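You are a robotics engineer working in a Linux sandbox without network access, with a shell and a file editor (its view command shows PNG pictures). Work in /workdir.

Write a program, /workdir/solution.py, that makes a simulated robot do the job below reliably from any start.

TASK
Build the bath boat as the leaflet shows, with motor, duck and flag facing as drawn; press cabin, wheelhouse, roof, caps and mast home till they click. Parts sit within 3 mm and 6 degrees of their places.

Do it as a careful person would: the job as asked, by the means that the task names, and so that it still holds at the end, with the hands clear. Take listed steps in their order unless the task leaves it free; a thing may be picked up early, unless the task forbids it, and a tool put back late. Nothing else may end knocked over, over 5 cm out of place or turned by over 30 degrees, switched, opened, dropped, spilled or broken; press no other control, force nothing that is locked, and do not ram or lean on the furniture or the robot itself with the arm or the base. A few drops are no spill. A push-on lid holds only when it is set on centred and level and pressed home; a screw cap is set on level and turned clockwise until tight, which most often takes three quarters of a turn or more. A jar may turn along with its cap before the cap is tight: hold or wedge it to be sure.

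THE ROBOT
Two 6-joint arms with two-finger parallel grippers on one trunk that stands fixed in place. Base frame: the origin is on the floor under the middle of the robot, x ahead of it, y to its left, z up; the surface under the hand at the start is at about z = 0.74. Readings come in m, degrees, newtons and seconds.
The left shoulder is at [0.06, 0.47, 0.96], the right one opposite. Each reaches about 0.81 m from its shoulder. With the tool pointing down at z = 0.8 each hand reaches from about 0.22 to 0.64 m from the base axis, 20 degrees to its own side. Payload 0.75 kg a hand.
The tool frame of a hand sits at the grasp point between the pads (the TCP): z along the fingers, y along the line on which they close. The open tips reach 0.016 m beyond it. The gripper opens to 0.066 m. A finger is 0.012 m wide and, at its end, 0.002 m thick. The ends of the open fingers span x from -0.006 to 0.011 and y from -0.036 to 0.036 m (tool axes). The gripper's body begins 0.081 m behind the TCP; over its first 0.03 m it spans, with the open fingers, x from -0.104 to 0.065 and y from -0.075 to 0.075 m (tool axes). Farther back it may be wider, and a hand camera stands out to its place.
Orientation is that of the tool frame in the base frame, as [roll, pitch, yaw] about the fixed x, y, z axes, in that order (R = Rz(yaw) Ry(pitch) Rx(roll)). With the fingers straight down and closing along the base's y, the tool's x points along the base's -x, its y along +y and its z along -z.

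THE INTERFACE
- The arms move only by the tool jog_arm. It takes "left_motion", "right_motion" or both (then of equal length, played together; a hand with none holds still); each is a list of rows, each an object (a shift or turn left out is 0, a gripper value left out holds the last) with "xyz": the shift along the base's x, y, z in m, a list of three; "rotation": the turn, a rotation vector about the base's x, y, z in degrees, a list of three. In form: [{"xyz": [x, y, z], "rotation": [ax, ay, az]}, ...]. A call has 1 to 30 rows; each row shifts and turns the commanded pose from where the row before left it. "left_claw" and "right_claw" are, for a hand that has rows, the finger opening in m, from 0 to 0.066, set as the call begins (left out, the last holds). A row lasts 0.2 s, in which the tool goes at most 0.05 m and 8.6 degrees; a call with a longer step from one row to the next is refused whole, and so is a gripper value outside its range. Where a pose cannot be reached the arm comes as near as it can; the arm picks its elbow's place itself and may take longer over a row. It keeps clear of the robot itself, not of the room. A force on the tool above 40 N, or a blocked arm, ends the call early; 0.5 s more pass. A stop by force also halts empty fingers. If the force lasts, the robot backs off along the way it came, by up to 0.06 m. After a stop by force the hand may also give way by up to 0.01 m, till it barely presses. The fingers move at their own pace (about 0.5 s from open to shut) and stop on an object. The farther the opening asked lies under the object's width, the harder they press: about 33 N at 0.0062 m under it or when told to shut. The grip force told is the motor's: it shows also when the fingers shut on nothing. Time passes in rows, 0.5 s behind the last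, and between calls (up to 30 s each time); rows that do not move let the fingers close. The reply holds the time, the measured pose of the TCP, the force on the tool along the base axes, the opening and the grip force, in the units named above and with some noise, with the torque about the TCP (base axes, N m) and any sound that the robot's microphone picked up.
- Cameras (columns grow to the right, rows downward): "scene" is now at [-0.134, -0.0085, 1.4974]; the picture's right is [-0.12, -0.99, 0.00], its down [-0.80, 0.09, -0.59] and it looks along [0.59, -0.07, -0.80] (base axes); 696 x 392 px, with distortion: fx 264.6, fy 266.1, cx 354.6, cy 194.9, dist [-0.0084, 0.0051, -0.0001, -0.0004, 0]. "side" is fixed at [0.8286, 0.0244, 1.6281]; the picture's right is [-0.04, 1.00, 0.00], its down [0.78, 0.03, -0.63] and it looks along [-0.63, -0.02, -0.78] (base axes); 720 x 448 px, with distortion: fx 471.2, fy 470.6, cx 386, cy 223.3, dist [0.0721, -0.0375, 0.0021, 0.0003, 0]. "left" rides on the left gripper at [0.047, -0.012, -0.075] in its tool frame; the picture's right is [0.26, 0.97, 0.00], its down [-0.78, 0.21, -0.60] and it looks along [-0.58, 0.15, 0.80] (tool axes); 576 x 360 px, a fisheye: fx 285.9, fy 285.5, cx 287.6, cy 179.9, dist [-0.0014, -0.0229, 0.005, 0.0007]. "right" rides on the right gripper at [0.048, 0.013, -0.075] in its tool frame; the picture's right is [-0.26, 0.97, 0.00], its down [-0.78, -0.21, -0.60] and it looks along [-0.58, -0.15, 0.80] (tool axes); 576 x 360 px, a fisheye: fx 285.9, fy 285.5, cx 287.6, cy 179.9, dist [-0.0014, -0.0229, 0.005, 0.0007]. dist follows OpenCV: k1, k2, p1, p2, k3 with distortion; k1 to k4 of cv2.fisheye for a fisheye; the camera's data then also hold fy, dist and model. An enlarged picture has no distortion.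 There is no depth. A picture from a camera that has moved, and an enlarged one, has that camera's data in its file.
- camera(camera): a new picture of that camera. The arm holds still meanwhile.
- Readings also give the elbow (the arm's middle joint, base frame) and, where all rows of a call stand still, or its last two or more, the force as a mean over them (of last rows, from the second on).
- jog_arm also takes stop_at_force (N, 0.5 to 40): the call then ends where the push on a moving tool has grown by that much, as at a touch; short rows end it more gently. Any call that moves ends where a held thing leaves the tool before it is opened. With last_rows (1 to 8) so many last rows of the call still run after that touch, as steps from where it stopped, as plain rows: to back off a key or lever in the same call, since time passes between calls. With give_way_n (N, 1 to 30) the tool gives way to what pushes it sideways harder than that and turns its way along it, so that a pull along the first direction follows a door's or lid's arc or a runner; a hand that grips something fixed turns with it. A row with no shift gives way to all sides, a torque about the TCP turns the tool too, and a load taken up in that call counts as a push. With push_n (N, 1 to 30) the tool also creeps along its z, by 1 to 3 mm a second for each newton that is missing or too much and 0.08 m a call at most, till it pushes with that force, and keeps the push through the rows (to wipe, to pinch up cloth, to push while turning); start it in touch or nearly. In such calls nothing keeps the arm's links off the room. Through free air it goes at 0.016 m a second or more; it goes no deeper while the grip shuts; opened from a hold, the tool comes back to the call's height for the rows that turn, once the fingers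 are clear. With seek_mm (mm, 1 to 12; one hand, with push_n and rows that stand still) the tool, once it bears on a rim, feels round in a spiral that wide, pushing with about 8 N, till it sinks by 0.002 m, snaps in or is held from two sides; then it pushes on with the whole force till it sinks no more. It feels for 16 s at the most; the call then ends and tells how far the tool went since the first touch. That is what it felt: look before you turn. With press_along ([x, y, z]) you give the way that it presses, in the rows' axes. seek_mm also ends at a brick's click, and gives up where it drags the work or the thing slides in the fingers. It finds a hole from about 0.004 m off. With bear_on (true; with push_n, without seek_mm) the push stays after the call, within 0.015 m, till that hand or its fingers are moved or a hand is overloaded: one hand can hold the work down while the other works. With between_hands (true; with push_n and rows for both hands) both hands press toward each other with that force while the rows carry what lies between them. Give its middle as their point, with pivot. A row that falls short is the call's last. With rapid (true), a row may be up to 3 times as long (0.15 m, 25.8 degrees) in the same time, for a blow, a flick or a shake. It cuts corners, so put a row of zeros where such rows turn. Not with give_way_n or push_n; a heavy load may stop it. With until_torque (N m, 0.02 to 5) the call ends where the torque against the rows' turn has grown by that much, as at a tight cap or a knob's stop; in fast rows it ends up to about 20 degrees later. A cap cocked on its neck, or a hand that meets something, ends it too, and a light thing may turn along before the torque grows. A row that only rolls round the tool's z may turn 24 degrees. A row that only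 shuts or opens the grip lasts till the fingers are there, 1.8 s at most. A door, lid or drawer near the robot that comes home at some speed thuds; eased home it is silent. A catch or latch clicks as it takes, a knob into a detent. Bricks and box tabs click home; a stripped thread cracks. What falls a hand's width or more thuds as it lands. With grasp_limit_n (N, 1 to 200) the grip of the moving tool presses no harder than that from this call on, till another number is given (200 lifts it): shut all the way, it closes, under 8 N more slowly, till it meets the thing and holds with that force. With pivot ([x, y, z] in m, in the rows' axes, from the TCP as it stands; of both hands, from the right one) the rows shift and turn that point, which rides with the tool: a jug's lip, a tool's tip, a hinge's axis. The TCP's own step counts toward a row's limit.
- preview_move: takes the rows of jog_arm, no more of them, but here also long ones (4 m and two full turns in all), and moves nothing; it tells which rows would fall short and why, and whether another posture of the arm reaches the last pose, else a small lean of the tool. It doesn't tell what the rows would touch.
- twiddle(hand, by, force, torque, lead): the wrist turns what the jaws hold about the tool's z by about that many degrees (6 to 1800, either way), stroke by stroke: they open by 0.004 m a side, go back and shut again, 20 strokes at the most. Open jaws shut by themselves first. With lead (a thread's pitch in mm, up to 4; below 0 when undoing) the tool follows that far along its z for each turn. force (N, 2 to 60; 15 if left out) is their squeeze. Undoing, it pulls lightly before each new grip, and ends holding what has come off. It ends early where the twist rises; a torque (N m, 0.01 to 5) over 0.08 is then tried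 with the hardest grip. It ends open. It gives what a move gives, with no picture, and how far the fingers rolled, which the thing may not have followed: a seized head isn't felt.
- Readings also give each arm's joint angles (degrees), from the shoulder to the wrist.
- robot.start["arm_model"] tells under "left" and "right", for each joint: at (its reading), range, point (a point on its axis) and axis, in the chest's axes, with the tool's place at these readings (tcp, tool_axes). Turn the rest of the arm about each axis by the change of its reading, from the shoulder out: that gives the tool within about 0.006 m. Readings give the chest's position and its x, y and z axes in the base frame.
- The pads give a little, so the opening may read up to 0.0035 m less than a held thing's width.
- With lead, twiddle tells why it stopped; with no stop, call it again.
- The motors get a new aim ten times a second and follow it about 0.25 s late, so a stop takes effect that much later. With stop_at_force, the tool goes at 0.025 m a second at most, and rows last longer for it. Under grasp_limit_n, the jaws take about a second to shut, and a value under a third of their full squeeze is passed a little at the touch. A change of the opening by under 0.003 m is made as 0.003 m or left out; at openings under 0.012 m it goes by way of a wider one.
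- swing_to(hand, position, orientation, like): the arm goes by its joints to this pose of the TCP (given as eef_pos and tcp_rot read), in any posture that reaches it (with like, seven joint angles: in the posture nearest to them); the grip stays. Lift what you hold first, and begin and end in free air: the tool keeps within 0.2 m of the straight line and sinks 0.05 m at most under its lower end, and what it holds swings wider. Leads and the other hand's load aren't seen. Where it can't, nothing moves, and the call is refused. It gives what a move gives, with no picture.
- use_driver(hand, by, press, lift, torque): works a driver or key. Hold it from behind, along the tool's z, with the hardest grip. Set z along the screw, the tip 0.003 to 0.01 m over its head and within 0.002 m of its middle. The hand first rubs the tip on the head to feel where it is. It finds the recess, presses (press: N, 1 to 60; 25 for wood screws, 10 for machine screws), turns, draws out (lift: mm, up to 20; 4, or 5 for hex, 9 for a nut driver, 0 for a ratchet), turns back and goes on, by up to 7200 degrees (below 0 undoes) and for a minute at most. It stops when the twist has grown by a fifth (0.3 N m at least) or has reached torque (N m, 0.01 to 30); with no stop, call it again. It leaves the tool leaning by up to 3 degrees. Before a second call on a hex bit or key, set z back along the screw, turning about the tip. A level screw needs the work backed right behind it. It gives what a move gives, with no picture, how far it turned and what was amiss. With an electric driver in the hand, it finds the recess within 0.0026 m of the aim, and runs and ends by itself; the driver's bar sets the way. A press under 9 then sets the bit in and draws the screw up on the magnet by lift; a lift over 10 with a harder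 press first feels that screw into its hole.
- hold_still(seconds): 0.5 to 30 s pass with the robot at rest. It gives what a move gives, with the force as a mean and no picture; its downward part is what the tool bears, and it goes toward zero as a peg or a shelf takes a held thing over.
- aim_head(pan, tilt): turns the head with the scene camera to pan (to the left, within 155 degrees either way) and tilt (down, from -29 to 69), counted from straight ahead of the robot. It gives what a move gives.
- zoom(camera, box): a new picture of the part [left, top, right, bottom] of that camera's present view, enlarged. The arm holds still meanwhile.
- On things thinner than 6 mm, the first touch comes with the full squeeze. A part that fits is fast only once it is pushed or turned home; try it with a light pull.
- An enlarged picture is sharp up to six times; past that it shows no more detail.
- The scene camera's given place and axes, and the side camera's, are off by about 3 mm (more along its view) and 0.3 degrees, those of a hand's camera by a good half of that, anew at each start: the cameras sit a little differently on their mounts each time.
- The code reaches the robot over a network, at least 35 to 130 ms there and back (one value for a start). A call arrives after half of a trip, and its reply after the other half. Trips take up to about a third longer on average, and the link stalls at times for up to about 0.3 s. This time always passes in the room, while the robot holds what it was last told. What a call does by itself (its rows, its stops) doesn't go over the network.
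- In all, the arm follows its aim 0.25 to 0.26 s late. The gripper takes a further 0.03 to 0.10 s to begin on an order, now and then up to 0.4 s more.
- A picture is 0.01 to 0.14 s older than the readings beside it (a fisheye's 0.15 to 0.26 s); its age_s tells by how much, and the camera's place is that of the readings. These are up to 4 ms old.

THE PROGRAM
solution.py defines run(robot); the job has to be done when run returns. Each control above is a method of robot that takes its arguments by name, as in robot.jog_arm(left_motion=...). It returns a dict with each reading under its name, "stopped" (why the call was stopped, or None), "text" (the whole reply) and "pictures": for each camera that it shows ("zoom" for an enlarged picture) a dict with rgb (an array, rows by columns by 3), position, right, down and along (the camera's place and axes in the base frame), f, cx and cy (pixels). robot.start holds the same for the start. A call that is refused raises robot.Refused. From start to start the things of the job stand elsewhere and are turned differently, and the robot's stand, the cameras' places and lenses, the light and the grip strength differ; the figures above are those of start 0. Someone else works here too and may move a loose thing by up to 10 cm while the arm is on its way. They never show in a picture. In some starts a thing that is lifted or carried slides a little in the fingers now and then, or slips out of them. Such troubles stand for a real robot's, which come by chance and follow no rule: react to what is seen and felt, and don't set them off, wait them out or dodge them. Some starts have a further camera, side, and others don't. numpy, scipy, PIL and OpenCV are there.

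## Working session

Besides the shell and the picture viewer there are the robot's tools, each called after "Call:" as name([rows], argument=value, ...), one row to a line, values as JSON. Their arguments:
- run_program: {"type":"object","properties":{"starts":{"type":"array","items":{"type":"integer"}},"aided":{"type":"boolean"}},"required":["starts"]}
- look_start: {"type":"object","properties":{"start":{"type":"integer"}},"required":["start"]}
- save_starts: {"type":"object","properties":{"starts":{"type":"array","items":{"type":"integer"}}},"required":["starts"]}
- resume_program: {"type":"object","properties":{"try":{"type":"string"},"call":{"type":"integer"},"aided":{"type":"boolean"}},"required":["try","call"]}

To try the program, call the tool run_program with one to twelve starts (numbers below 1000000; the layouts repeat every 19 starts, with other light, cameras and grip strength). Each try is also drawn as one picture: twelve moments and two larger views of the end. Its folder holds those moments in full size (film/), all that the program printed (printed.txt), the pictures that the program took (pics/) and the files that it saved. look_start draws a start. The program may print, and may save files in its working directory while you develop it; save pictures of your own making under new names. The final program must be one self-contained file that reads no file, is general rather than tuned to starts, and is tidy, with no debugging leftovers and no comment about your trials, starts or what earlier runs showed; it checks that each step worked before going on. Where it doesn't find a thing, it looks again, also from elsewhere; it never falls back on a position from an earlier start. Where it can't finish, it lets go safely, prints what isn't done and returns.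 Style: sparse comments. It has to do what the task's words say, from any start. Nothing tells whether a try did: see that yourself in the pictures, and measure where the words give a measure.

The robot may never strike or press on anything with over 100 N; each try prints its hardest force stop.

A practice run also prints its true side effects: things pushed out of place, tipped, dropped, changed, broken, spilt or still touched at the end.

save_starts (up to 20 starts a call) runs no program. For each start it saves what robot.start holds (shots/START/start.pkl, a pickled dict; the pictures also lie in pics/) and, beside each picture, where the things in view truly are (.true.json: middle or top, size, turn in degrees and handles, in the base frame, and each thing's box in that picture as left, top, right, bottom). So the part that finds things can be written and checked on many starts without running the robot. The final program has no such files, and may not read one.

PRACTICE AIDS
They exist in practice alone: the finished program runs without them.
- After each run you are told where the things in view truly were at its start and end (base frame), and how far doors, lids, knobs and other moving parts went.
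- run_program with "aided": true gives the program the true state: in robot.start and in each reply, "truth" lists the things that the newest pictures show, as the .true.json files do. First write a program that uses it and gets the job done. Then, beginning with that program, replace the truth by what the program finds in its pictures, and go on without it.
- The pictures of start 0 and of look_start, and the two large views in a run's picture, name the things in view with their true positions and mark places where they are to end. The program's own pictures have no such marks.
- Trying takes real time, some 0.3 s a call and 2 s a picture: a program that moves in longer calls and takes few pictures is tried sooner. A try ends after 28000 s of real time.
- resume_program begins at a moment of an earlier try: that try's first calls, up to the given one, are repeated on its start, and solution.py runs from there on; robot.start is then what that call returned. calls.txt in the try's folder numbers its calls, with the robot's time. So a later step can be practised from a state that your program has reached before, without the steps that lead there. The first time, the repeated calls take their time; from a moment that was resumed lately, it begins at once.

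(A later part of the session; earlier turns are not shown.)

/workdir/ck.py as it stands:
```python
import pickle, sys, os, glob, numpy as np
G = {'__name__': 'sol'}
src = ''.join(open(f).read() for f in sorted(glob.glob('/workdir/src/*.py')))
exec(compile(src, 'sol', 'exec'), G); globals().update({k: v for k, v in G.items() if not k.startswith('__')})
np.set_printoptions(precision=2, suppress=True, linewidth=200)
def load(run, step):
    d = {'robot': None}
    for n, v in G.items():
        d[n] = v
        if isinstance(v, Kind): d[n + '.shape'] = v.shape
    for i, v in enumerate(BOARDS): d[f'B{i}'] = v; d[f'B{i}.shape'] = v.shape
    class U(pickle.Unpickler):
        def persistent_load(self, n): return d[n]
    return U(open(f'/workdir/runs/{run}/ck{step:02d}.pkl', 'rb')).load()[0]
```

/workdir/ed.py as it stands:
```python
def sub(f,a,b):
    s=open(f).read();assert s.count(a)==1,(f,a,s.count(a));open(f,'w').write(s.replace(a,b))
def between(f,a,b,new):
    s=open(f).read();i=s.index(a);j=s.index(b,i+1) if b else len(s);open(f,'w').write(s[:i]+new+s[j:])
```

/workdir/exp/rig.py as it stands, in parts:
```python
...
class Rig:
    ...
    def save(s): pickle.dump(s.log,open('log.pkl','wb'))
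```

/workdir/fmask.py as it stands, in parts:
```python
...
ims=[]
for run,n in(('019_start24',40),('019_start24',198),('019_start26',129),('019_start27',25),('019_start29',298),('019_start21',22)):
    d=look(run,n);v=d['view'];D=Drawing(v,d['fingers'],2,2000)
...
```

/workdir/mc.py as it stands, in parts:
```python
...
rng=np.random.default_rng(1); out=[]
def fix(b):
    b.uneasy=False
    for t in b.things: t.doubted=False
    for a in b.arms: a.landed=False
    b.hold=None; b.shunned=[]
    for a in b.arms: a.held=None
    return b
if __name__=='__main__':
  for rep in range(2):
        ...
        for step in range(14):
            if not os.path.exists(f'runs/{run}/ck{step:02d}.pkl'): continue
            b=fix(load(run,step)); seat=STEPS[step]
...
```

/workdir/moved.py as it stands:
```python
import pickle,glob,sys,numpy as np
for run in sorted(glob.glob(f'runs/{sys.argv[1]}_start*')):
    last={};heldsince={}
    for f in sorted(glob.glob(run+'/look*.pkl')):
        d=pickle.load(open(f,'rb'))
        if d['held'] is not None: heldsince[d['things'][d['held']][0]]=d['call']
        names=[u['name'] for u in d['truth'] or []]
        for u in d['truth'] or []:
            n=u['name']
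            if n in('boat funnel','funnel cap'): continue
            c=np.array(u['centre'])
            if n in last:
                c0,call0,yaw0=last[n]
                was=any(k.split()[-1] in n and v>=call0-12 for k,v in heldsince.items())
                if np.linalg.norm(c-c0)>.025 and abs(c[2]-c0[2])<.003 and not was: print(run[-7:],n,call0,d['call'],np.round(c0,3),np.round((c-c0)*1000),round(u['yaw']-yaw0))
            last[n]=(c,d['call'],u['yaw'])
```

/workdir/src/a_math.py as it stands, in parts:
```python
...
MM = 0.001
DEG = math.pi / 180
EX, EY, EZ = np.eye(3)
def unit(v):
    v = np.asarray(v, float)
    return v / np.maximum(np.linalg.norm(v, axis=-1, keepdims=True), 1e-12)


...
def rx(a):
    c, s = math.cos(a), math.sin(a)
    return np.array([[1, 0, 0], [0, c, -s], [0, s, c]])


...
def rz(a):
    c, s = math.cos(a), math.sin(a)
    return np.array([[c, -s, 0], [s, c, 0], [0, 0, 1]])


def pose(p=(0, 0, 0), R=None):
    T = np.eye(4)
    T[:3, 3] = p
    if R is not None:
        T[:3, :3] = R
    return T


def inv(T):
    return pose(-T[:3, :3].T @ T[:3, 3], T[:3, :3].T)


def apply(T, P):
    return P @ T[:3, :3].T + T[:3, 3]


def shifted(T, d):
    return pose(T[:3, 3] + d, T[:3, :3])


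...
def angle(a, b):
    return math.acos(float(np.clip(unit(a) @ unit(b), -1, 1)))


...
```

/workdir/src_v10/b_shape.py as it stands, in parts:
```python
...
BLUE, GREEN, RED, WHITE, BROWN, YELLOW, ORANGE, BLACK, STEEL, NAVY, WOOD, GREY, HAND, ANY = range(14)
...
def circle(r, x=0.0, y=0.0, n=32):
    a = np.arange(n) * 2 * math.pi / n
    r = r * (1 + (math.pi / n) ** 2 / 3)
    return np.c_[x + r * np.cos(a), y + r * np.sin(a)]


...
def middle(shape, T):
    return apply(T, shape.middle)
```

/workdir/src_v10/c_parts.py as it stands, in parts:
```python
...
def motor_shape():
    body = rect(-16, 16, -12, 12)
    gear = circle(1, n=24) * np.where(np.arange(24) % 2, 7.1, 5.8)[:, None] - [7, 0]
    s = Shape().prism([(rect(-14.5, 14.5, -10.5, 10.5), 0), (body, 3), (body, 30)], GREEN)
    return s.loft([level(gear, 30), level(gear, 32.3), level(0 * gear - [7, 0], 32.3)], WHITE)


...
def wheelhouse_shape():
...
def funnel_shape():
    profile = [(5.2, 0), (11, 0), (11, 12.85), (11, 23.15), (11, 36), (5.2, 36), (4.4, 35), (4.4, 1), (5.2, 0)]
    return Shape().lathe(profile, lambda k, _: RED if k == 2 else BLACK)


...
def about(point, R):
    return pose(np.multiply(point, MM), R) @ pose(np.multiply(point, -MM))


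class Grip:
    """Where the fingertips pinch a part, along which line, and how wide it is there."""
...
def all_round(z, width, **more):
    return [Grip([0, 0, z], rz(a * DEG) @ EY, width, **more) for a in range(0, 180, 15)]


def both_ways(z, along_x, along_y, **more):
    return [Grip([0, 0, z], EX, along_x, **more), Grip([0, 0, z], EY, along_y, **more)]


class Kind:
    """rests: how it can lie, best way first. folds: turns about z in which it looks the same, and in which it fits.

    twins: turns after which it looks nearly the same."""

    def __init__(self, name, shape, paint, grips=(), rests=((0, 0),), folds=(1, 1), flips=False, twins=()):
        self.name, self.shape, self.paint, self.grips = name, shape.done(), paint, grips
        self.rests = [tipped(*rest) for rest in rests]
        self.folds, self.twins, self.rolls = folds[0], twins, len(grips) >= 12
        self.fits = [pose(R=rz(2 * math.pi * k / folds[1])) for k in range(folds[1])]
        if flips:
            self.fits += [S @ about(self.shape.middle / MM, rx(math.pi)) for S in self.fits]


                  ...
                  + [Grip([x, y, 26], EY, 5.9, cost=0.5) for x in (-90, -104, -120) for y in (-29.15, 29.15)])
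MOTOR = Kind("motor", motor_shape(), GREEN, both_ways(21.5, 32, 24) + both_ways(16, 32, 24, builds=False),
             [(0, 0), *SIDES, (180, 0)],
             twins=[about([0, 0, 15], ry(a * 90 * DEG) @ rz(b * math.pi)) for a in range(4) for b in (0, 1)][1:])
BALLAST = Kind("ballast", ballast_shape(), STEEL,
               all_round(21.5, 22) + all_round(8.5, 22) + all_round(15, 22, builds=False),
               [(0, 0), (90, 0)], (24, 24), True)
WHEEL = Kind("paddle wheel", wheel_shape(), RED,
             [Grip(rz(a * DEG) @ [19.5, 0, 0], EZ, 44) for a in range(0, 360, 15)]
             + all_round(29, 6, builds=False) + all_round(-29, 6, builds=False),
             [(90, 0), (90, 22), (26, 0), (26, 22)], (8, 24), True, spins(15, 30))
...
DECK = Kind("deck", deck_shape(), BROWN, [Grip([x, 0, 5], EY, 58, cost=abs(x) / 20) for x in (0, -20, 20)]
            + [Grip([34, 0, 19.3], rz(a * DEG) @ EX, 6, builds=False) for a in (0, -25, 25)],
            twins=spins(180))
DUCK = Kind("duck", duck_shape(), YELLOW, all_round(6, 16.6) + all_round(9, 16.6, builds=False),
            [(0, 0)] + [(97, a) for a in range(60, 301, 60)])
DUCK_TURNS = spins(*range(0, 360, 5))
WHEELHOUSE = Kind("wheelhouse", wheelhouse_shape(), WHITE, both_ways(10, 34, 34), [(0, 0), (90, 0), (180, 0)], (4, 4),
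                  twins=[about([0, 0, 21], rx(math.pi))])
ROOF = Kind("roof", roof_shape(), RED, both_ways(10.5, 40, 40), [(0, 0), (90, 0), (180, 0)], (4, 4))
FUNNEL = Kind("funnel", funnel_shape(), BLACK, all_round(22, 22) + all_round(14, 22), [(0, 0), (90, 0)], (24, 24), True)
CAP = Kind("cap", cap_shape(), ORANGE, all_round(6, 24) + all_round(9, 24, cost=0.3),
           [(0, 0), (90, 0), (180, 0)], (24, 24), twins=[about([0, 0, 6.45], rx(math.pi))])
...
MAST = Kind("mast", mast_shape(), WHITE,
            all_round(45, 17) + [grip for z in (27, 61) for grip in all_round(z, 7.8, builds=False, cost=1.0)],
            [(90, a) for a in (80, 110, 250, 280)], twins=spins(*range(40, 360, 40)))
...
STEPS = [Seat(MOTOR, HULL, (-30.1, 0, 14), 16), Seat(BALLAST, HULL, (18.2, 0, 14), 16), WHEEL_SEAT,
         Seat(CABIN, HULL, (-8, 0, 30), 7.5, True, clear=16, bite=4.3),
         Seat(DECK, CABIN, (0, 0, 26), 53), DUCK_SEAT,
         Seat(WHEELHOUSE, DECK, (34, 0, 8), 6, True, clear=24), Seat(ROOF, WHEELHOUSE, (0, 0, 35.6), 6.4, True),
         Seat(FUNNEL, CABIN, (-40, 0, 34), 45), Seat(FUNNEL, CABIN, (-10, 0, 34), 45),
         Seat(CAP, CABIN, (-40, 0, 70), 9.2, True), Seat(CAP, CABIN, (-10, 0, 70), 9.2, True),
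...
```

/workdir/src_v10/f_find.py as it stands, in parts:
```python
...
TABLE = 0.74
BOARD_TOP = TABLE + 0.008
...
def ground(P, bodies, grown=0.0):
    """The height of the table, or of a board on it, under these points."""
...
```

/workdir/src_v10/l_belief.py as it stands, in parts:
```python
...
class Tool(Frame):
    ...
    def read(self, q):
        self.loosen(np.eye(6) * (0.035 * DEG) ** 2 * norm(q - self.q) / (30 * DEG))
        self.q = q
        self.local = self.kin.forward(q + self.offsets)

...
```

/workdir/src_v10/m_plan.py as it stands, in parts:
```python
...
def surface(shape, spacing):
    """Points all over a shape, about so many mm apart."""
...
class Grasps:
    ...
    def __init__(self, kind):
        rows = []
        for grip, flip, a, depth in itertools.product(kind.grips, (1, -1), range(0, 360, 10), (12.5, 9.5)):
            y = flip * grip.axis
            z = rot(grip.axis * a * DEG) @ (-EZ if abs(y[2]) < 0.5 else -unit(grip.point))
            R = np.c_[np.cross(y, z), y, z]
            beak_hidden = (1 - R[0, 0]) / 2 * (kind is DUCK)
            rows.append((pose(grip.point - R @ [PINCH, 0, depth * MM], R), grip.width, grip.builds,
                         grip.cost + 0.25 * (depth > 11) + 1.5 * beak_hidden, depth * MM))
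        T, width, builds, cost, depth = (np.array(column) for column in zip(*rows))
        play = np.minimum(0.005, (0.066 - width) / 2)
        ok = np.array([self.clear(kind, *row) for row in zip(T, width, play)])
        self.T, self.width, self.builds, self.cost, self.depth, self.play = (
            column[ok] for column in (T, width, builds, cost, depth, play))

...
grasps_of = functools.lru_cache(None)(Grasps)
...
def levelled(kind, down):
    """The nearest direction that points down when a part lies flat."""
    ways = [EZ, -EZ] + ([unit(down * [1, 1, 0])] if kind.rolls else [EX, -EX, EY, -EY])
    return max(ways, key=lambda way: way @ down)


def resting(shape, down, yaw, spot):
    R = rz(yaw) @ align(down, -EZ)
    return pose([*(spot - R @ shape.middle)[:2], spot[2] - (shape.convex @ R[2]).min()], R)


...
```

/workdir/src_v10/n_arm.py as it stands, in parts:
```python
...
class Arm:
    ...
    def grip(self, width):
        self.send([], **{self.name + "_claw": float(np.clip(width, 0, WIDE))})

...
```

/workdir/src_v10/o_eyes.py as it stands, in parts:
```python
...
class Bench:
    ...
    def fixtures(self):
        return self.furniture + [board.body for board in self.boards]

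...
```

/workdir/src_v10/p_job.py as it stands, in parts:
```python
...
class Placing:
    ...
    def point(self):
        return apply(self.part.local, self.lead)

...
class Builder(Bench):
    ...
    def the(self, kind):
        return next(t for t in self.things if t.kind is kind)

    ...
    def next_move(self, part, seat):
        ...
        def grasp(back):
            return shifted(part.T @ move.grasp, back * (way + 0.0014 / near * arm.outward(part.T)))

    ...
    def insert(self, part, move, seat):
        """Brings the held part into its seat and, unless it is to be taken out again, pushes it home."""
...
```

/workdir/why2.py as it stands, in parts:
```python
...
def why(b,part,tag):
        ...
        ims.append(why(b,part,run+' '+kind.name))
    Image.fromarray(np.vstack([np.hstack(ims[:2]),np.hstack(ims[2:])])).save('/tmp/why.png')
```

```bash
cd /workdir && export OMP_NUM_THREADS=1 OPENBLAS_NUM_THREADS=1 && python3 moved.py 034; python3 moved.py 038; python3 moved.py 030
cat > mc2.py <<'E'
from ck import *
from scipy.spatial import cKDTree
from mc import fix
import time
seed=int(sys.argv[1]); rng=np.random.default_rng(seed); out=[]
runs=[os.path.basename(d) for d in sorted(glob.glob('runs/03[048]_start*'))]
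for rep in range(2):
  for run in runs:
    for step in range(14):
        if not os.path.exists(f'runs/{run}/ck{step:02d}.pkl'): continue
        try: b=fix(load(run,step))
        except Exception as e: print('skip',run,step,repr(e)[:80]); continue
        seat=STEPS[step]
        if not all(t.built for t in b.things if t.kind is seat.mate and t is not b.hull) or not all(t.known for t in b.things): continue
        part=[t for t in b.things if t.kind is seat.kind and not t.built][0]
        if part.parent: continue
        T0=part.T; z0=ground(apply(T0,part.shape.convex),b.fixtures)
        tree=cKDTree(np.vstack([apply(o.T,surface(o.shape,3))[:,:2] for o in b.things if o is not part]+[P[P[:,2]>BOARD_TOP+.002,:2] for P in (apply(T,surface(sh,3)) for sh,T in b.fixtures[1:])]))
        for k in range(50):
            a=rng.random()*6.283; d=rng.uniform(.06,.1)*np.array([np.cos(a),np.sin(a),0]); T=shifted(T0,d); P=apply(T,surface(part.shape,3))
            gapp=min(tree.query(P[:,:2])[0].min(),P[:,0].min()-.178)
            if gapp>.012 and (ground(apply(T,part.shape.convex),b.fixtures)==z0).all(): break
        else: continue
        part.local=T; t0=time.time(); m=b.next_move(part,seat)
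        print(run,step,part.name,np.round(part.middle,3),round(gapp*1000),m and round(m.cost,1),round(time.time()-t0),flush=True)
        out.append((run,step,b.things.index(part),T,m and m.cost)); pickle.dump(out,open(f'mc2_{seed}.pkl','wb'))
E
(timeout 560 python3 mc2.py 1 > mc2_1.log 2>&1 &) ; timeout 560 python3 mc2.py 2 > mc2_2.log 2>&1; wc -l mc2_?.log; grep -h -e None -e skip -e Error mc2_?.log | head -50
```

```text
start48 duck captain 626 630 [0.447 0.237 0.761] [63. 35.  0.] -6
start53 green plug 101 234 [0.524 0.407 0.754] [ 0. 42.  0.] 0
start53 green plug 234 415 [0.524 0.449 0.754] [  0. -42.   0.] 0
start54 toy boat hull 56 59 [ 0.426 -0.117  0.763] [-82. -18.   0.] -2
start54 green plug 25 178 [0.524 0.207 0.754] [ 0. 42.  0.] 0
start54 green plug 182 364 [0.524 0.249 0.754] [  0. -42.   0.] 0
start54 yellow plug 45 597 [ 0.524 -0.467  0.754] [  0. -42.   0.] 0
  328 mc2_1.log
  328 mc2_2.log
  656 total
034_start68 6 wheelhouse [0.52 0.13 0.76] 44 None 0
034_start72 5 duck [0.57 0.36 0.75] 29 None 0
034_start68 6 wheelhouse [0.53 0.12 0.76] 34 None 0
034_start72 5 duck [0.54 0.36 0.75] 17 None 0
034_start68 6 wheelhouse [0.52 0.11 0.76] 46 None 0
034_start74 1 ballast [0.66 0.32 0.75] 23 None 0
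038_start85 5 duck [0.21 0.29 0.75] 23 None 0
038_start85 6 wheelhouse [0.41 0.1  0.77] 14 None 0
034_start68 6 wheelhouse [0.52 0.12 0.76] 41 None 0
```

```bash
cd /workdir && export OMP_NUM_THREADS=1 OPENBLAS_NUM_THREADS=1 && cat > why4.py <<'E'
from why2 import *
from mc import fix
def cases():
    b=fix(load('019_start24',0)); part=b.the(MOTOR); T=shifted(part.T,np.r_[[0.59,0.098]-part.middle[:2],0])
    yield '019_start24',0,b.things.index(part),T
    for f in ('mc.pkl','mc2_1.pkl','mc2_2.pkl'):
        for run,step,i,T,c in pickle.load(open(f,'rb')):
            if c is None: yield run,step,i,T
if __name__=='__main__':
  ims=[]
  for run,step,i,T in cases():
    b=fix(load(run,step));part=b.things[i];part.local=T
    m=b.next_move(part,STEPS[step])
    print('now',m and (round(m.cost,1),m.arm.name,m.final,'lean',round(angle((part.T@m.grasp)[:3,2],-EZ)/DEG),'w',m.width),end=' ')
    if not m: ims.append(why(b,part,run[-7:]+' '+part.name))
    else: print(run,part.name,np.round(part.middle,3))
  ims+=[ims[0]*0]*(-len(ims)%4) if ims else []
  if ims: Image.fromarray(np.vstack([np.hstack(ims[k:k+4]) for k in range(0,len(ims),4)])).resize((1200,300*len(ims)//4)).save('/tmp/why.png')
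E
python3 why4.py
```

```text
now None start24 motor [0.59 0.1  0.75] z axis [-0.19 -0.98 -0.  ] n104 t104 s80 h44 all44 ik[0, 0] [0, 0]
now None start19 life ring [ 0.31 -0.46  0.75] z axis [0.02 0.02 1.  ] n1248 t0 s1142 h810 all0 ik[0, 908] [0, 0]
now None start22 motor [0.51 0.53 0.74] z axis [ 0.96  0.   -0.26] n96 t0 s76 h59 all0 ik[28, 0] [0, 0]
now None start24 motor [0.57 0.12 0.75] z axis [-0.19 -0.98 -0.  ] n104 t104 s96 h68 all68 ik[0, 0] [0, 0]
now None start24 duck [0.69 0.22 0.75] z axis [ 0.31 -0.93  0.21] n309 t116 s174 h74 all24 ik[30, 0] [0, 0]
now None start26 motor [0.21 0.13 0.75] z axis [-0.27 -0.96 -0.  ] n104 t33 s0 h15 all0 ik[97, 10] [0, 0]
now None start30 wheelhouse [0.52 0.12 0.76] z axis [-0.73 -0.67  0.15] n52 t52 s40 h26 all26 ik[0, 0] [0, 0]
now None start19 life ring [ 0.31 -0.47  0.75] z axis [0.02 0.02 1.  ] n1248 t0 s1145 h806 all0 ik[0, 908] [0, 0]
now None start22 motor [0.45 0.57 0.74] z axis [ 0.96  0.   -0.26] n96 t0 s94 h72 all0 ik[62, 0] [0, 0]
now None start30 wheelhouse [0.54 0.12 0.76] z axis [-0.73 -0.67  0.15] n52 t52 s32 h25 all25 ik[0, 0] [0, 0]
now None start68 wheelhouse [0.52 0.13 0.76] z axis [-0.73 -0.67  0.15] n52 t52 s39 h26 all26 ik[0, 0] [0, 0]
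now None start72 duck [0.57 0.36 0.75] z axis [ 0.98 -0.16 -0.09] n384 t0 s278 h200 all0 ik[162, 0] [0, 0]
now None start68 wheelhouse [0.53 0.12 0.76] z axis [-0.73 -0.67  0.15] n52 t52 s32 h25 all25 ik[0, 0] [0, 0]
now None start72 duck [0.54 0.36 0.75] z axis [ 0.98 -0.16 -0.09] n384 t0 s210 h225 all0 ik[176, 0] [0, 0]
now None start68 wheelhouse [0.52 0.11 0.76] z axis [-0.73 -0.67  0.15] n52 t52 s39 h27 all27 ik[0, 0] [0, 0]
now None start74 ballast [0.66 0.32 0.75] z axis [-1.   -0.   -0.01] n588 t17 s436 h297 all0 ik[145, 0] [0, 0]
now None start85 duck [0.21 0.29 0.75] z axis [-0.12  0.99 -0.09] n384 t0 s36 h39 all0 ik[280, 0] [0, 0]
now None start85 wheelhouse [0.41 0.1  0.77] z axis [ 0.97 -0.25 -0.  ] n52 t9 s0 h48 all0 ik[36, 0] [0, 0]
now None start68 wheelhouse [0.52 0.12 0.76] z axis [-0.73 -0.67  0.15] n52 t52 s36 h26 all26 ik[0, 0] [0, 0]
```

View /tmp/why.png

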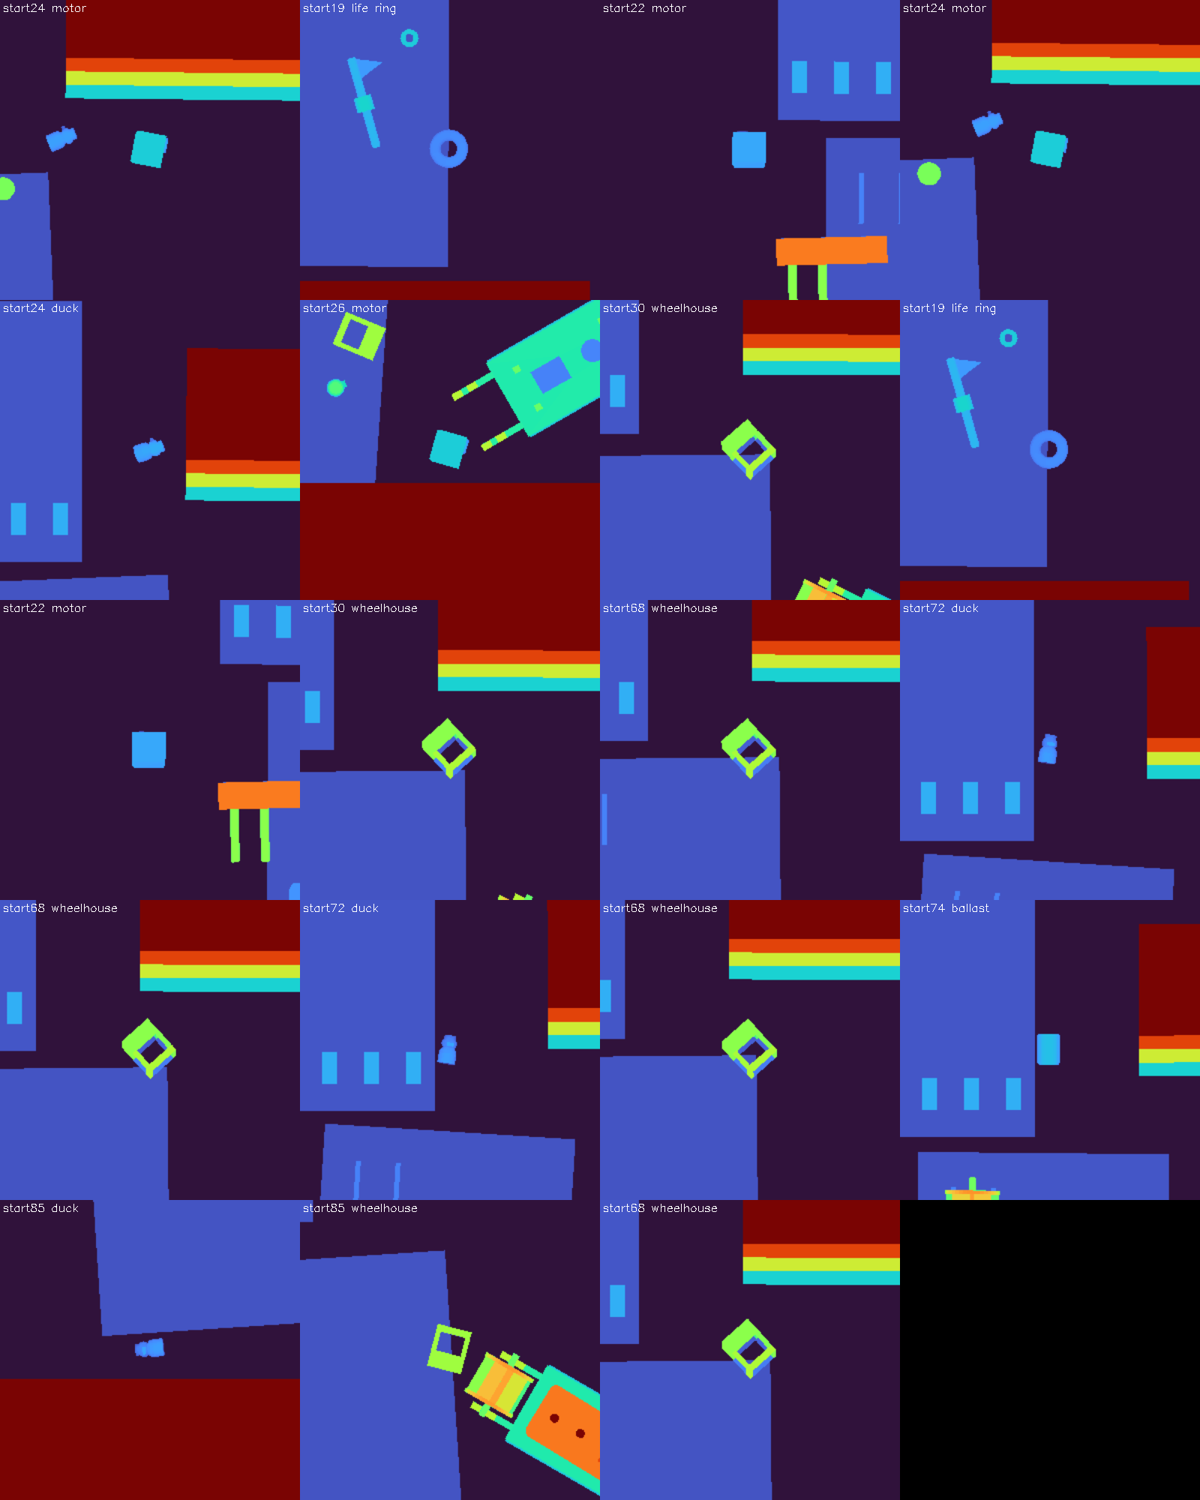

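```bash
cd /workdir && export OMP_NUM_THREADS=1 OPENBLAS_NUM_THREADS=1 && cat > deckyaw.py <<'E'
from ck import *
import re
print('belief at start of steps 5..13 (deck lateral at duck, mm)')
for d in sorted(glob.glob('runs/03[048]_start*')):
    run=os.path.basename(d); row=[]
    for step in range(5,14):
        if not os.path.exists(f'{d}/ck{step:02d}.pkl'): continue
        b=load(run,step); T=inv(b.hull.T)@b.the(DECK).T
        row.append(apply(T,np.array([.034,0,0]))[1]/MM)
    print(run,np.round(row,1))
print('truth')
for d in sorted(glob.glob('runs/0[23]*_start*')):
    rows={}
    if not os.path.exists(d+'/log.txt'): continue
    steps=[(int(m[2]),int(m[1])) for m in re.finditer(r'STEP (\d+) .*? call (\d+)',open(d+'/log.txt').read())]
    for f in sorted(glob.glob(d+'/look*.pkl')):
        k=pickle.load(open(f,'rb'))
        if not k['truth']: break
        t={u['name']:u for u in k['truth']}
        if 'toy boat hull' in t and 'upper deck' in t:
            h=t['toy boat hull']; dk=t['upper deck']
            st=max([s for c,s in steps if c<=k['call']],default=0)
            if st<5: continue
            a=np.radians(h['yaw']); n=np.array([-np.sin(a),np.cos(a)])
            lat=(np.array(dk['centre'][:2])-h['centre'][:2])@n/MM
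            yaw=(dk['yaw']-h['yaw']+180)%360-180
            du=t.get('duck captain'); dl=(np.array(du['centre'][:2])-h['centre'][:2])@n/MM if du and st>5 else np.nan
            rows[st]=(round(lat+34*np.radians(yaw),1),round(dl,1))
    if rows: print(os.path.basename(d),{k:tuple(map(float,v)) for k,v in rows.items()})
E
python3 deckyaw.py 2>&1 | cut -c1-220
```

```text
belief at start of steps 5..13 (deck lateral at duck, mm)
030_start48 [-0.3 -1.3 -1.6 -1.6 -1.2 -1.2 -1.1 -1.5 -1.2]
030_start53 [ 0.5 -0.2 -1.4 -0.1 -0.7 -0.7 -0.7 -0.1 -0.1]
030_start54 [0.1 2.3 2.2 1.6 1.5 1.  1.2 0.8 1. ]
034_start67 [0.5 0.7 1.1 0.1 0.1 0.1 0.2 0.4 0.5]
034_start68 [ 0.1 -0.7 -2.2 -2.3 -2.3 -2.2 -2.1 -2.3 -2.1]
034_start69 [ 0.1  0.1 -0.1 -0.8 -1.  -1.  -0.7 -0.9 -0.8]
034_start70 [0.7 1.2 1.2 1.9 2.  2.1 2.2 2.2 1.3]
034_start71 [0.  1.4 0.8 2.  1.9 2.2 1.5 1.5 1.6]
034_start72 [-0.3  0.2  0.2 -0.8 -0.6 -0.9 -0.9 -0.8 -1.3]
034_start73 []
034_start74 [ 0.5  0.1 -1.3 -2.4 -1.9 -2.1 -1.7 -1.8 -1.8]
034_start75 [-0.1  0.3 -0.1 -1.1 -0.3 -0.9 -0.9 -1.5 -1.7]
034_start76 [ 0.3  0.4  0.4 -0.1  0.1  0.3  0.3  0.3  0.7]
034_start77 [ 0.1  0.2  0.4 -0.4 -0.4 -0.5 -1.  -0.4 -0.6]
034_start78 [ 1.2 -0.5 -1.2 -0.1 -0.1 -1.9 -1.8 -1.8 -2.1]
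038_start72 [-0.4  0.4  0.7 -0.4 -0.4 -0.7 -0.6 -0.5 -0.5]
038_start78 [-1.4 -2.4 -2.2 -1.1 -1.1 -1.1 -1.1 -1.1 -1.2]
038_start82 [ 0.1 -1.  -0.8 -0.5 -0.6 -0.6 -0.5 -0.5  0.2]
038_start83 [ 0.   0.1 -0.1  1.5  1.4  1.5  1.5  1.1  0.6]
038_start85 [-0.5 -1.3 -1.1 -1.6 -1.5 -1.7 -1.7 -1.8 -1.8]
038_start90 [-0.6  0.3 -1.9 -2.3 -2.5 -2.2 -2.4 -2.3 -2. ]
truth
020_start31 {5: (1.3, nan), 6: (2.2, 2.4), 7: (2.2, 2.4), 8: (1.9, 2.2), 9: (0.7, 1.0), 10: (0.7, 1.0), 11: (0.7, 1.0), 12: (0.5, 0.7), 13: (1.7, 0.7)}
020_start32 {5: (1.6, nan), 6: (1.7, 1.5), 7: (0.7, 1.5), 8: (0.7, 0.5), 9: (0.7, 1.5), 10: (0.9, 1.1), 11: (1.0, 1.6), 12: (1.0, 1.6), 13: (0.7, 1.5)}
020_start33 {5: (1.7, nan), 6: (-0.1, -0.3), 7: (-2.0, -1.7), 8: (-2.4, -2.7), 9: (-2.8, -2.7), 10: (-1.8, -2.7), 11: (-2.6, -2.2), 12: (-2.5, -2.5), 13: (-1.9, -2.4)}
020_start34 {5: (1.3, nan), 6: (-0.0, 0.7), 7: (0.5, 0.7), 8: (0.9, 1.2), 9: (-0.4, -0.1), 10: (0.1, 0.7), 11: (0.1, 0.2), 12: (0.1, 0.2), 13: (0.2, 1.0)}
020_start35 {5: (2.2, nan), 6: (0.8, 1.0), 7: (0.8, 1.0), 8: (0.8, 1.0), 9: (2.3, 2.5), 10: (1.0, 1.5), 11: (2.3, 2.5)}
020_start37 {5: (0.1, nan), 6: (-3.1, -3.5), 7: (-2.0, -1.5), 8: (-0.6, -1.0), 9: (-0.6, -1.0), 10: (-0.6, -1.0), 11: (0.4, -0.0), 12: (-1.0, -1.0), 13: (0.9, 0.5)}
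020_start38 {5: (-0.5, nan), 6: (-0.5, -0.5), 7: (-0.5, -0.5), 8: (-0.9, -0.5), 9: (-0.9, -0.5), 10: (0.0, -0.0), 11: (0.0, -0.0), 12: (0.0, -0.0), 13: (-0.1, -0.5)}
020_start39 {5: (-1.0, nan), 6: (-0.6, -1.0), 7: (0.0, -1.0), 8: (0.0, -1.0), 9: (0.0, -1.0), 10: (-2.3, 1.2), 11: (-1.4, -1.9), 12: (-1.3, -1.8), 13: (-1.6, -1.9)}
020_start40 {5: (-0.1, nan), 6: (-1.4, -1.6), 7: (0.0, -0.0), 8: (-1.3, -0.7), 9: (-0.8, -0.9), 10: (0.6, -0.2), 11: (-0.8, -0.9), 12: (-0.1, -0.3), 13: (-0.1, -0.2)}
020_start41 {5: (0.0, nan), 6: (0.0, -0.0), 7: (0.6, 1.0), 8: (0.5, 1.5), 9: (1.5, 1.5), 10: (1.5, 2.5), 11: (1.5, 1.5), 12: (1.5, 1.5), 13: (2.8, 2.4)}
029_start43 {5: (0.1, nan), 6: (-2.1, -2.5), 7: (0.1, -0.5), 8: (-0.9, -1.5), 9: (0.1, -0.5), 10: (0.1, -0.5), 11: (-1.5, -0.5), 12: (-1.0, -0.0), 13: (-1.0, -0.0)}
029_start44 {5: (0.1, nan), 6: (0.7, 0.5), 7: (1.7, 1.5), 8: (0.7, 0.5), 9: (0.7, 0.5), 10: (1.3, 1.5), 11: (1.3, 1.5), 12: (1.3, 1.5), 13: (0.8, 1.1)}
029_start45 {5: (-0.0, nan), 6: (-1.9, -2.1), 7: (-1.9, -2.1), 8: (-1.9, -2.1), 9: (-1.4, -2.4), 10: (-0.7, -0.9), 11: (-1.4, -0.9), 12: (-1.4, -1.6), 13: (-0.7, -0.2)}
029_start46 {5: (-1.0, nan), 6: (-1.0, -0.9), 7: (0.2, 0.5), 8: (0.9, 0.5), 9: (-0.4, -0.2), 10: (-0.4, 0.5), 11: (0.2, -0.3), 12: (1.0, 0.5), 13: (0.7, 0.7)}
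029_start47 {5: (-1.0, nan), 6: (-0.4, -0.2), 7: (0.3, 0.5), 8: (1.0, 1.2), 9: (1.0, 1.2), 10: (0.2, -0.3), 11: (0.2, 0.4), 12: (0.2, -0.3), 13: (0.8, 0.2)}
029_start49 {5: (0.6, nan), 6: (-1.9, -2.3), 7: (-0.6, -0.1), 8: (-0.6, -0.1), 9: (-1.2, -1.0), 10: (-1.2, -1.0), 11: (-0.4, -0.1), 12: (-0.6, -1.0), 13: (-0.3, -0.0)}
029_start50 {5: (-0.6, nan), 6: (-0.2, -0.7), 7: (-0.2, -0.7), 8: (-0.2, -0.7), 9: (-0.7, -0.2), 10: (-0.7, -0.2), 11: (-0.2, -0.7), 12: (-0.2, -0.7), 13: (-0.4, -0.2)}
029_start51 {5: (1.0, nan), 6: (2.2, 2.0), 7: (0.7, 1.5), 8: (0.7, 1.5), 9: (0.7, 1.5), 10: (2.3, 2.5), 11: (1.8, 2.0), 12: (0.9, 1.1), 13: (0.7, 0.5)}
029_start52 {5: (0.4, nan), 6: (1.7, 1.2), 7: (0.1, 0.2), 8: (1.1, 1.2), 9: (0.2, 0.7), 10: (0.2, 0.7), 11: (-0.5, -0.0), 12: (-0.6, -0.7), 13: (0.7, 1.5)}
029_start53 {5: (-0.3, nan), 6: (-2.0, -2.0), 7: (-2.0, -1.5), 8: (-0.5, -1.1), 9: (-1.5, -1.5), 10: (-0.1, -1.0), 11: (-0.9, -1.5), 12: (-2.0, -2.0), 13: (-1.0, -1.0)}
029_start54 {5: (-0.4, nan), 6: (-1.0, -0.5), 7: (0.6, 0.5), 8: (-0.4, -0.5), 9: (-0.4, -0.5), 10: (-0.8, -1.0), 11: (-1.8, -1.0), 12: (-0.8, -1.0), 13: (-0.7, -0.5)}
030_start48 {5: (-0.1, nan), 6: (-1.7, -1.5), 7: (-2.3, -1.5), 8: (-1.3, -0.5), 9: (-0.9, -1.1), 10: (-1.7, -1.5), 11: (-0.7, -0.5), 12: (-1.7, -1.5), 13: (-0.9, -1.1)}
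030_start53 {5: (1.1, nan), 6: (-2.2, -2.0), 7: (0.1, -0.2), 8: (0.6, 0.3), 9: (-0.3, -0.7), 10: (-0.3, -0.6), 11: (-0.8, -0.2), 12: (-0.2, -0.2), 13: (-0.0, 0.2)}
030_start54 {5: (1.0, nan), 6: (2.3, 2.5), 7: (1.7, 1.5), 8: (0.7, 1.5), 9: (1.3, 1.5), 10: (0.8, 1.1), 11: (0.8, 1.1), 12: (0.9, 1.1), 13: (2.0, 2.5)}
```

```bash
cd /workdir && export OMP_NUM_THREADS=1 OPENBLAS_NUM_THREADS=1 && python3 - <<'E'
from ed import *
f='src/c_parts.py'
sub(f,'''class Kind:
''','''def end_to_end(length, x=0):
    """A way out for a part that lies where it cannot be taken by its sides."""
    return [Grip([x, 0, length / 2], EZ, length, builds=False, cost=3.0)]


class Kind:
''')
sub(f,'''MOTOR = Kind("motor", motor_shape(), GREEN, both_ways(21.5, 32, 24) + both_ways(16, 32, 24, builds=False),
''','''MOTOR = Kind("motor", motor_shape(), GREEN,
             both_ways(21.5, 32, 24) + both_ways(16, 32, 24, builds=False) + end_to_end(30, 8),
''')
sub(f,'all_round(15, 22, builds=False),','all_round(15, 22, builds=False) + end_to_end(30.3),')
sub(f,'all_round(9, 16.6, builds=False),','all_round(9, 16.6, builds=False) + end_to_end(27.1),')
f='src/m_plan.py'
sub(f,'-unit(grip.point))','-rz(math.atan2(grip.point[1], grip.point[0]))[:, 0])')
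E
python3 - <<'E'
import sys; sys.path.insert(0,'/workdir')
from ck import *
for k in (MOTOR,BALLAST,DUCK,WHEEL):
    g=grasps_of(k); print(k.name,len(g.T),(g.cost>=3).sum())
E
cat src/l_belief.py | sed -n 60,138p
```

```text
motor 630 54
ballast 5328 144
duck 2963 144
paddle wheel 2928 0
        return J

    def correct(self, error):
        p = apply(self.local, self.pivot)
        self.local = pose(p + error[:3], rot(error[3:])) @ pose(-p) @ self.local

    def relative_to(self, other):
        return lever(apply(self.T, self.pivot)) @ (self.jacobian() - (other.jacobian() if other else 0))

    def loosen(self, doubt):
        self.belief.P[self.slot, self.slot] += doubt

    def reset(self, T, doubt, parent=None):
        self.parent, self.local = parent, inv(parent.T) @ T if parent else T
        P = self.belief.P
        P[self.slot], P[:, self.slot] = 0, 0
        self.loosen(doubt)

    def hand_over(self, parent):
        T, J = self.T, self.jacobian() - (parent.jacobian() if parent else 0)
        self.parent, self.local = parent, inv(parent.T) @ T if parent else T
        A = np.eye(len(self.belief.P))
        A[self.slot] = np.linalg.solve(self.own_jacobian(), J)
        self.belief.P = A @ self.belief.P @ A.T


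class Tool(Frame):
    """A hand's true pose: the joint readings plus an offset each, on a base that stands a little off."""

    def __init__(self, belief, kin):
        self.kin, self.q, self.offsets = kin, np.zeros(6), np.zeros(6)
        base = Frame(belief, np.eye(4), doubts(2, 2, 0.5, 1), pivot=kin.shoulder)
        super().__init__(belief, np.eye(4), np.diag(np.square(np.array([1, 1.2, 1.5, 2.5, 2.5, 2.5]) * DEG)), base)

    def read(self, q):
        self.loosen(np.eye(6) * (0.035 * DEG) ** 2 * norm(q - self.q) / (30 * DEG))
        self.q = q
        self.local = self.kin.forward(q + self.offsets)

    def own_jacobian(self):
        _, axes, points = self.kin.chain(self.q + self.offsets)
        axes, points = axes @ self.parent.T[:3, :3].T, apply(self.parent.T, points)
        return np.vstack([np.cross(points, axes).T, axes.T])

    def correct(self, error):
        self.offsets = self.offsets + error
        self.local = self.kin.forward(self.q + self.offsets)

    def at(self, q):
        return self.parent.T @ self.kin.forward(q + self.offsets)

    def joints_for(self, T):
        return self.kin.solve(inv(self.parent.T) @ T) - self.offsets


class Thing(Frame):
    """known: it is where it is believed to be. placed: it has been seen at all. sure: no twin pose is likelier."""

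    def __init__(self, belief, kind):
        super().__init__(belief, np.eye(4), np.eye(6), pivot=kind.shape.middle)
        self.kind, self.shape, self.name = kind, kind.shape, kind.name
        self.known = self.placed = self.sure = self.doubted = self.rested = self.built = self.snapped = False
        self.wrong, self.facing, self.missed = [], 0.0, False

    def rides_on(self, other):
        return self.parent is other or (isinstance(self.parent, Thing) and self.parent.rides_on(other))

    def loosen(self, doubt):
        axis = self.local[:3, 2] * (self.kind.folds == 24)
        keep = block_diag(np.eye(3), np.eye(3) - np.outer(axis, axis))
        super().loosen(keep @ doubt @ keep)

    @property
    def body(self):
        return self.shape, self.T

    @property
    def middle(self):
        return middle(self.shape, self.T)
```

```bash
cd /workdir && export OMP_NUM_THREADS=1 OPENBLAS_NUM_THREADS=1 && python3 - <<'E'
from ed import *
f='src/c_parts.py'
between(f,'def end_to_end','class Kind:','''def end_to_end(length, spots=((0, 0),)):
    """A way out for a part that lies where it cannot be taken by its sides."""
    return [Grip([x, y, length / 2], EZ, length, builds=False, cost=3.0) for x, y in spots]


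''')
sub(f,'end_to_end(30, 8)','end_to_end(30, [(8, 0)])')
sub(f,'''WHEELHOUSE = Kind("wheelhouse", wheelhouse_shape(), WHITE, both_ways(10, 34, 34), [(0, 0), (90, 0), (180, 0)], (4, 4),
                  twins=[about([0, 0, 21], rx(math.pi))])''','''WHEELHOUSE = Kind("wheelhouse", wheelhouse_shape(), WHITE, both_ways(10, 34, 34) + end_to_end(42, circle(15.6, n=4)),
                  [(0, 0), (90, 0), (180, 0)], (4, 4), twins=[about([0, 0, 21], rx(math.pi))])''')
sub(f,'''FUNNEL = Kind("funnel", funnel_shape(), BLACK, all_round(22, 22) + all_round(14, 22), [(0, 0), (90, 0)], (24, 24), True)''',
'''FUNNEL = Kind("funnel", funnel_shape(), BLACK, all_round(22, 22) + all_round(14, 22) + end_to_end(36),
              [(0, 0), (90, 0)], (24, 24), True)''')
sub(f,'all_round(9, 24, cost=0.3),','all_round(9, 24, cost=0.3) + end_to_end(12.9),')
E
grep -n -A4 "^def circle" src/*.py; python3 why4.py
```

```text
src/b_shape.py:15:def circle(r, x=0.0, y=0.0, n=32):
src/b_shape.py-16-    a = np.arange(n) * 2 * math.pi / n
src/b_shape.py-17-    r = r * (1 + (math.pi / n) ** 2 / 3)
src/b_shape.py-18-    return np.c_[x + r * np.cos(a), y + r * np.sin(a)]
src/b_shape.py-19-
now (np.float64(14.9), 'left', False, 'lean', 20, 'w', np.float64(0.03)) 019_start24 motor [0.59 0.1  0.75]
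now None start19 life ring [ 0.31 -0.46  0.75] z axis [0.02 0.02 1.  ] n1248 t0 s1142 h810 all0 ik[0, 908] [0, 0]
now None start22 motor [0.51 0.53 0.74] z axis [ 0.96  0.   -0.26] n113 t0 s85 h73 all0 ik[45, 0] [0, 0]
now (np.float64(14.7), 'left', False, 'lean', 20, 'w', np.float64(0.03)) 019_start24 motor [0.57 0.12 0.75]
now None start24 duck [0.69 0.22 0.75] z axis [ 0.31 -0.93  0.21] n357 t140 s190 h81 all24 ik[32, 0] [0, 0]
now None start26 motor [0.21 0.13 0.75] z axis [-0.27 -0.96 -0.  ] n123 t44 s0 h19 all0 ik[116, 10] [0, 0]
now (np.float64(15.6), 'left', False, 'lean', 9, 'w', np.float64(0.042)) 019_start30 wheelhouse [0.52 0.12 0.76]
now None start19 life ring [ 0.31 -0.47  0.75] z axis [0.02 0.02 1.  ] n1248 t0 s1145 h806 all0 ik[0, 908] [0, 0]
now None start22 motor [0.45 0.57 0.74] z axis [ 0.96  0.   -0.26] n113 t0 s105 h85 all0 ik[79, 0] [0, 0]
now (np.float64(15.7), 'left', False, 'lean', 9, 'w', np.float64(0.042)) 019_start30 wheelhouse [0.54 0.12 0.76]
now (np.float64(15.3), 'left', False, 'lean', 9, 'w', np.float64(0.042)) 034_start68 wheelhouse [0.52 0.13 0.76]
now (np.float64(17.5), 'left', False, 'lean', 11, 'w', np.float64(0.027100000000000003)) 034_start72 duck [0.57 0.36 0.75]
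now (np.float64(15.3), 'left', False, 'lean', 9, 'w', np.float64(0.042)) 034_start68 wheelhouse [0.53 0.12 0.76]
now (np.float64(17.5), 'left', False, 'lean', 11, 'w', np.float64(0.027100000000000003)) 034_start72 duck [0.54 0.36 0.75]
now (np.float64(15.3), 'left', False, 'lean', 9, 'w', np.float64(0.042)) 034_start68 wheelhouse [0.52 0.11 0.76]
now None start74 ballast [0.66 0.32 0.75] z axis [-1.   -0.   -0.01] n640 t65 s471 h318 all18 ik[145, 0] [0, 0]
now (np.float64(19.8), 'left', False, 'lean', 20, 'w', np.float64(0.027100000000000003)) 038_start85 duck [0.21 0.29 0.75]
now (np.float64(14.6), 'left', False, 'lean', 0, 'w', np.float64(0.042)) 038_start85 wheelhouse [0.41 0.1  0.77]
now (np.float64(15.3), 'left', False, 'lean', 9, 'w', np.float64(0.042)) 034_start68 wheelhouse [0.52 0.12 0.76]
```

```bash
cd /workdir && export OMP_NUM_THREADS=1 OPENBLAS_NUM_THREADS=1 && python3 - <<'E'
from ed import *
f='src/c_parts.py'
sub(f,'''WHEELHOUSE = Kind("wheelhouse", wheelhouse_shape(), WHITE, both_ways(10, 34, 34) + end_to_end(42, circle(15.6, n=4)),
''','''WHEELHOUSE = Kind("wheelhouse", wheelhouse_shape(), WHITE,
                  both_ways(10, 34, 34) + end_to_end(42, [(15.6, 0), (0, 15.6), (-15.6, 0), (0, -15.6)]),
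''')
E
cat > mc3.py <<'E'
from ck import *
from scipy.spatial import cKDTree
from mc import fix
import time
seed=int(sys.argv[1]); rng=np.random.default_rng(seed); out=[]
runs=[os.path.basename(d) for d in sorted(glob.glob('runs/03[048]_start*')+glob.glob('runs/029_start*')+glob.glob('runs/020_start*'))]
while True:
    run=runs[rng.integers(len(runs))]; step=rng.integers(14)
    if not os.path.exists(f'runs/{run}/ck{step:02d}.pkl'): continue
    try: b=fix(load(run,step))
    except Exception as e: print('skip',run,step,repr(e)[:80]); continue
    seat=STEPS[step]
    if not all(t.built for t in b.things if t.kind is seat.mate and t is not b.hull) or not all(t.known for t in b.things): continue
    part=[t for t in b.things if t.kind is seat.kind and not t.built][0]
    if part.parent: continue
    T0=part.T; tree=cKDTree(np.vstack([apply(o.T,surface(o.shape,3))[:,:2] for o in b.things if o is not part]+[P[P[:,2]>BOARD_TOP+.002,:2] for P in (apply(T,surface(sh,3)) for sh,T in b.fixtures[1:])]))
    down=levelled(part.kind,-T0[2,:3])
    if abs(down[2])>.9 and part.kind is not DECK and rng.random()<.6: continue
    for k in range(50):
        a=rng.random()*6.283; d=rng.uniform(.0,.1)*np.array([np.cos(a),np.sin(a),0])
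        m=part.middle; T=pose(m+d,rz(rng.random()*6.283))@pose(-m)@T0
        if abs(down[2])>.9 or part.kind not in (DUCK,MAST,WHEEL): T=resting(part.shape,down,rng.random()*6.283,np.r_[(m+d)[:2],TABLE])
        P=apply(T,surface(part.shape,3)); C=apply(T,part.shape.convex); g=ground(C,b.fixtures)
        gapp=min(tree.query(P[:,:2])[0].min(),P[:,0].min()-.178)
        if gapp>.012 and np.ptp(g)==0: T=shifted(T,(g[0]-C[:,2].min())*EZ); break
    else: continue
    part.local=T; t0=time.time(); m=b.next_move(part,seat)
    print(run,step,part.name.replace(' ','_'),np.round(part.middle,3),'up' if abs(down[2])>.9 else 'lying',round(gapp*1000),m and round(m.cost,1),'E2E' if m and abs(m.grasp[2,1])>.9 and part.kind is not WHEEL else '',round(time.time()-t0),flush=True)
    out.append((run,step,b.things.index(part),T,m and m.cost)); pickle.dump(out,open(f'mc3_{seed}.pkl','wb'))
E
(timeout 560 python3 mc3.py 1 > mc3_1.log 2>&1 &) ; timeout 560 python3 mc3.py 2 > mc3_2.log 2>&1; wc -l mc3_?.log; grep -h -e None -e skip -e Error mc3_?.log | head -50; grep -h E2E mc3_?.log; cat mc3_?.log | awk '{print $3}' | sort | uniq -c
```

```text
  285 mc3_1.log
  312 mc3_2.log
  597 total
029_start48 4 deck [0.36 0.38 0.76] up 34 None  2
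029_start48 2 paddle_wheel [0.51 0.25 0.78] lying 22 None  26
029_start45 4 deck [0.23 0.38 0.76] up 15 None  0
029_start50 5 duck [0.21 0.25 0.75] up 26 None  1
029_start46 0 motor [0.36 0.22 0.75] lying 25 14.2 E2E 2
     42 ballast
     35 cabin
     69 cap
     85 deck
     38 duck
     65 funnel
     22 life_ring
     58 mast
     46 motor
     41 paddle_wheel
     28 roof
     68 wheelhouse
```

```bash
cd /workdir && export OMP_NUM_THREADS=1 OPENBLAS_NUM_THREADS=1 && sed -i "s/for f in ('mc.pkl','mc2_1.pkl','mc2_2.pkl'):/for f in sys.argv[1:]:/" why4.py && python3 why4.py mc3_1.pkl mc3_2.pkl
```

```text
now (np.float64(14.9), 'left', False, 'lean', 20, 'w', np.float64(0.03)) 019_start24 motor [0.59 0.1  0.75]
now None start48 deck [0.36 0.38 0.76] z axis [0. 0. 1.] n162 t12 s162 h114 all12 ik[52, 0] [9, 0]
now None start48 paddle wheel [0.51 0.25 0.78] z axis [ 0.9   0.44 -0.  ] n900 t884 s853 h736 all721 ik[655, 0] [544, 0]
now None start45 deck [0.23 0.38 0.76] z axis [0. 0. 1.] n162 t12 s8 h8 all0 ik[121, 0] [0, 0]
now None start50 duck [0.21 0.25 0.75] z axis [0. 0. 1.] n765 t9 s56 h78 all0 ik[586, 0] [0, 0]
```

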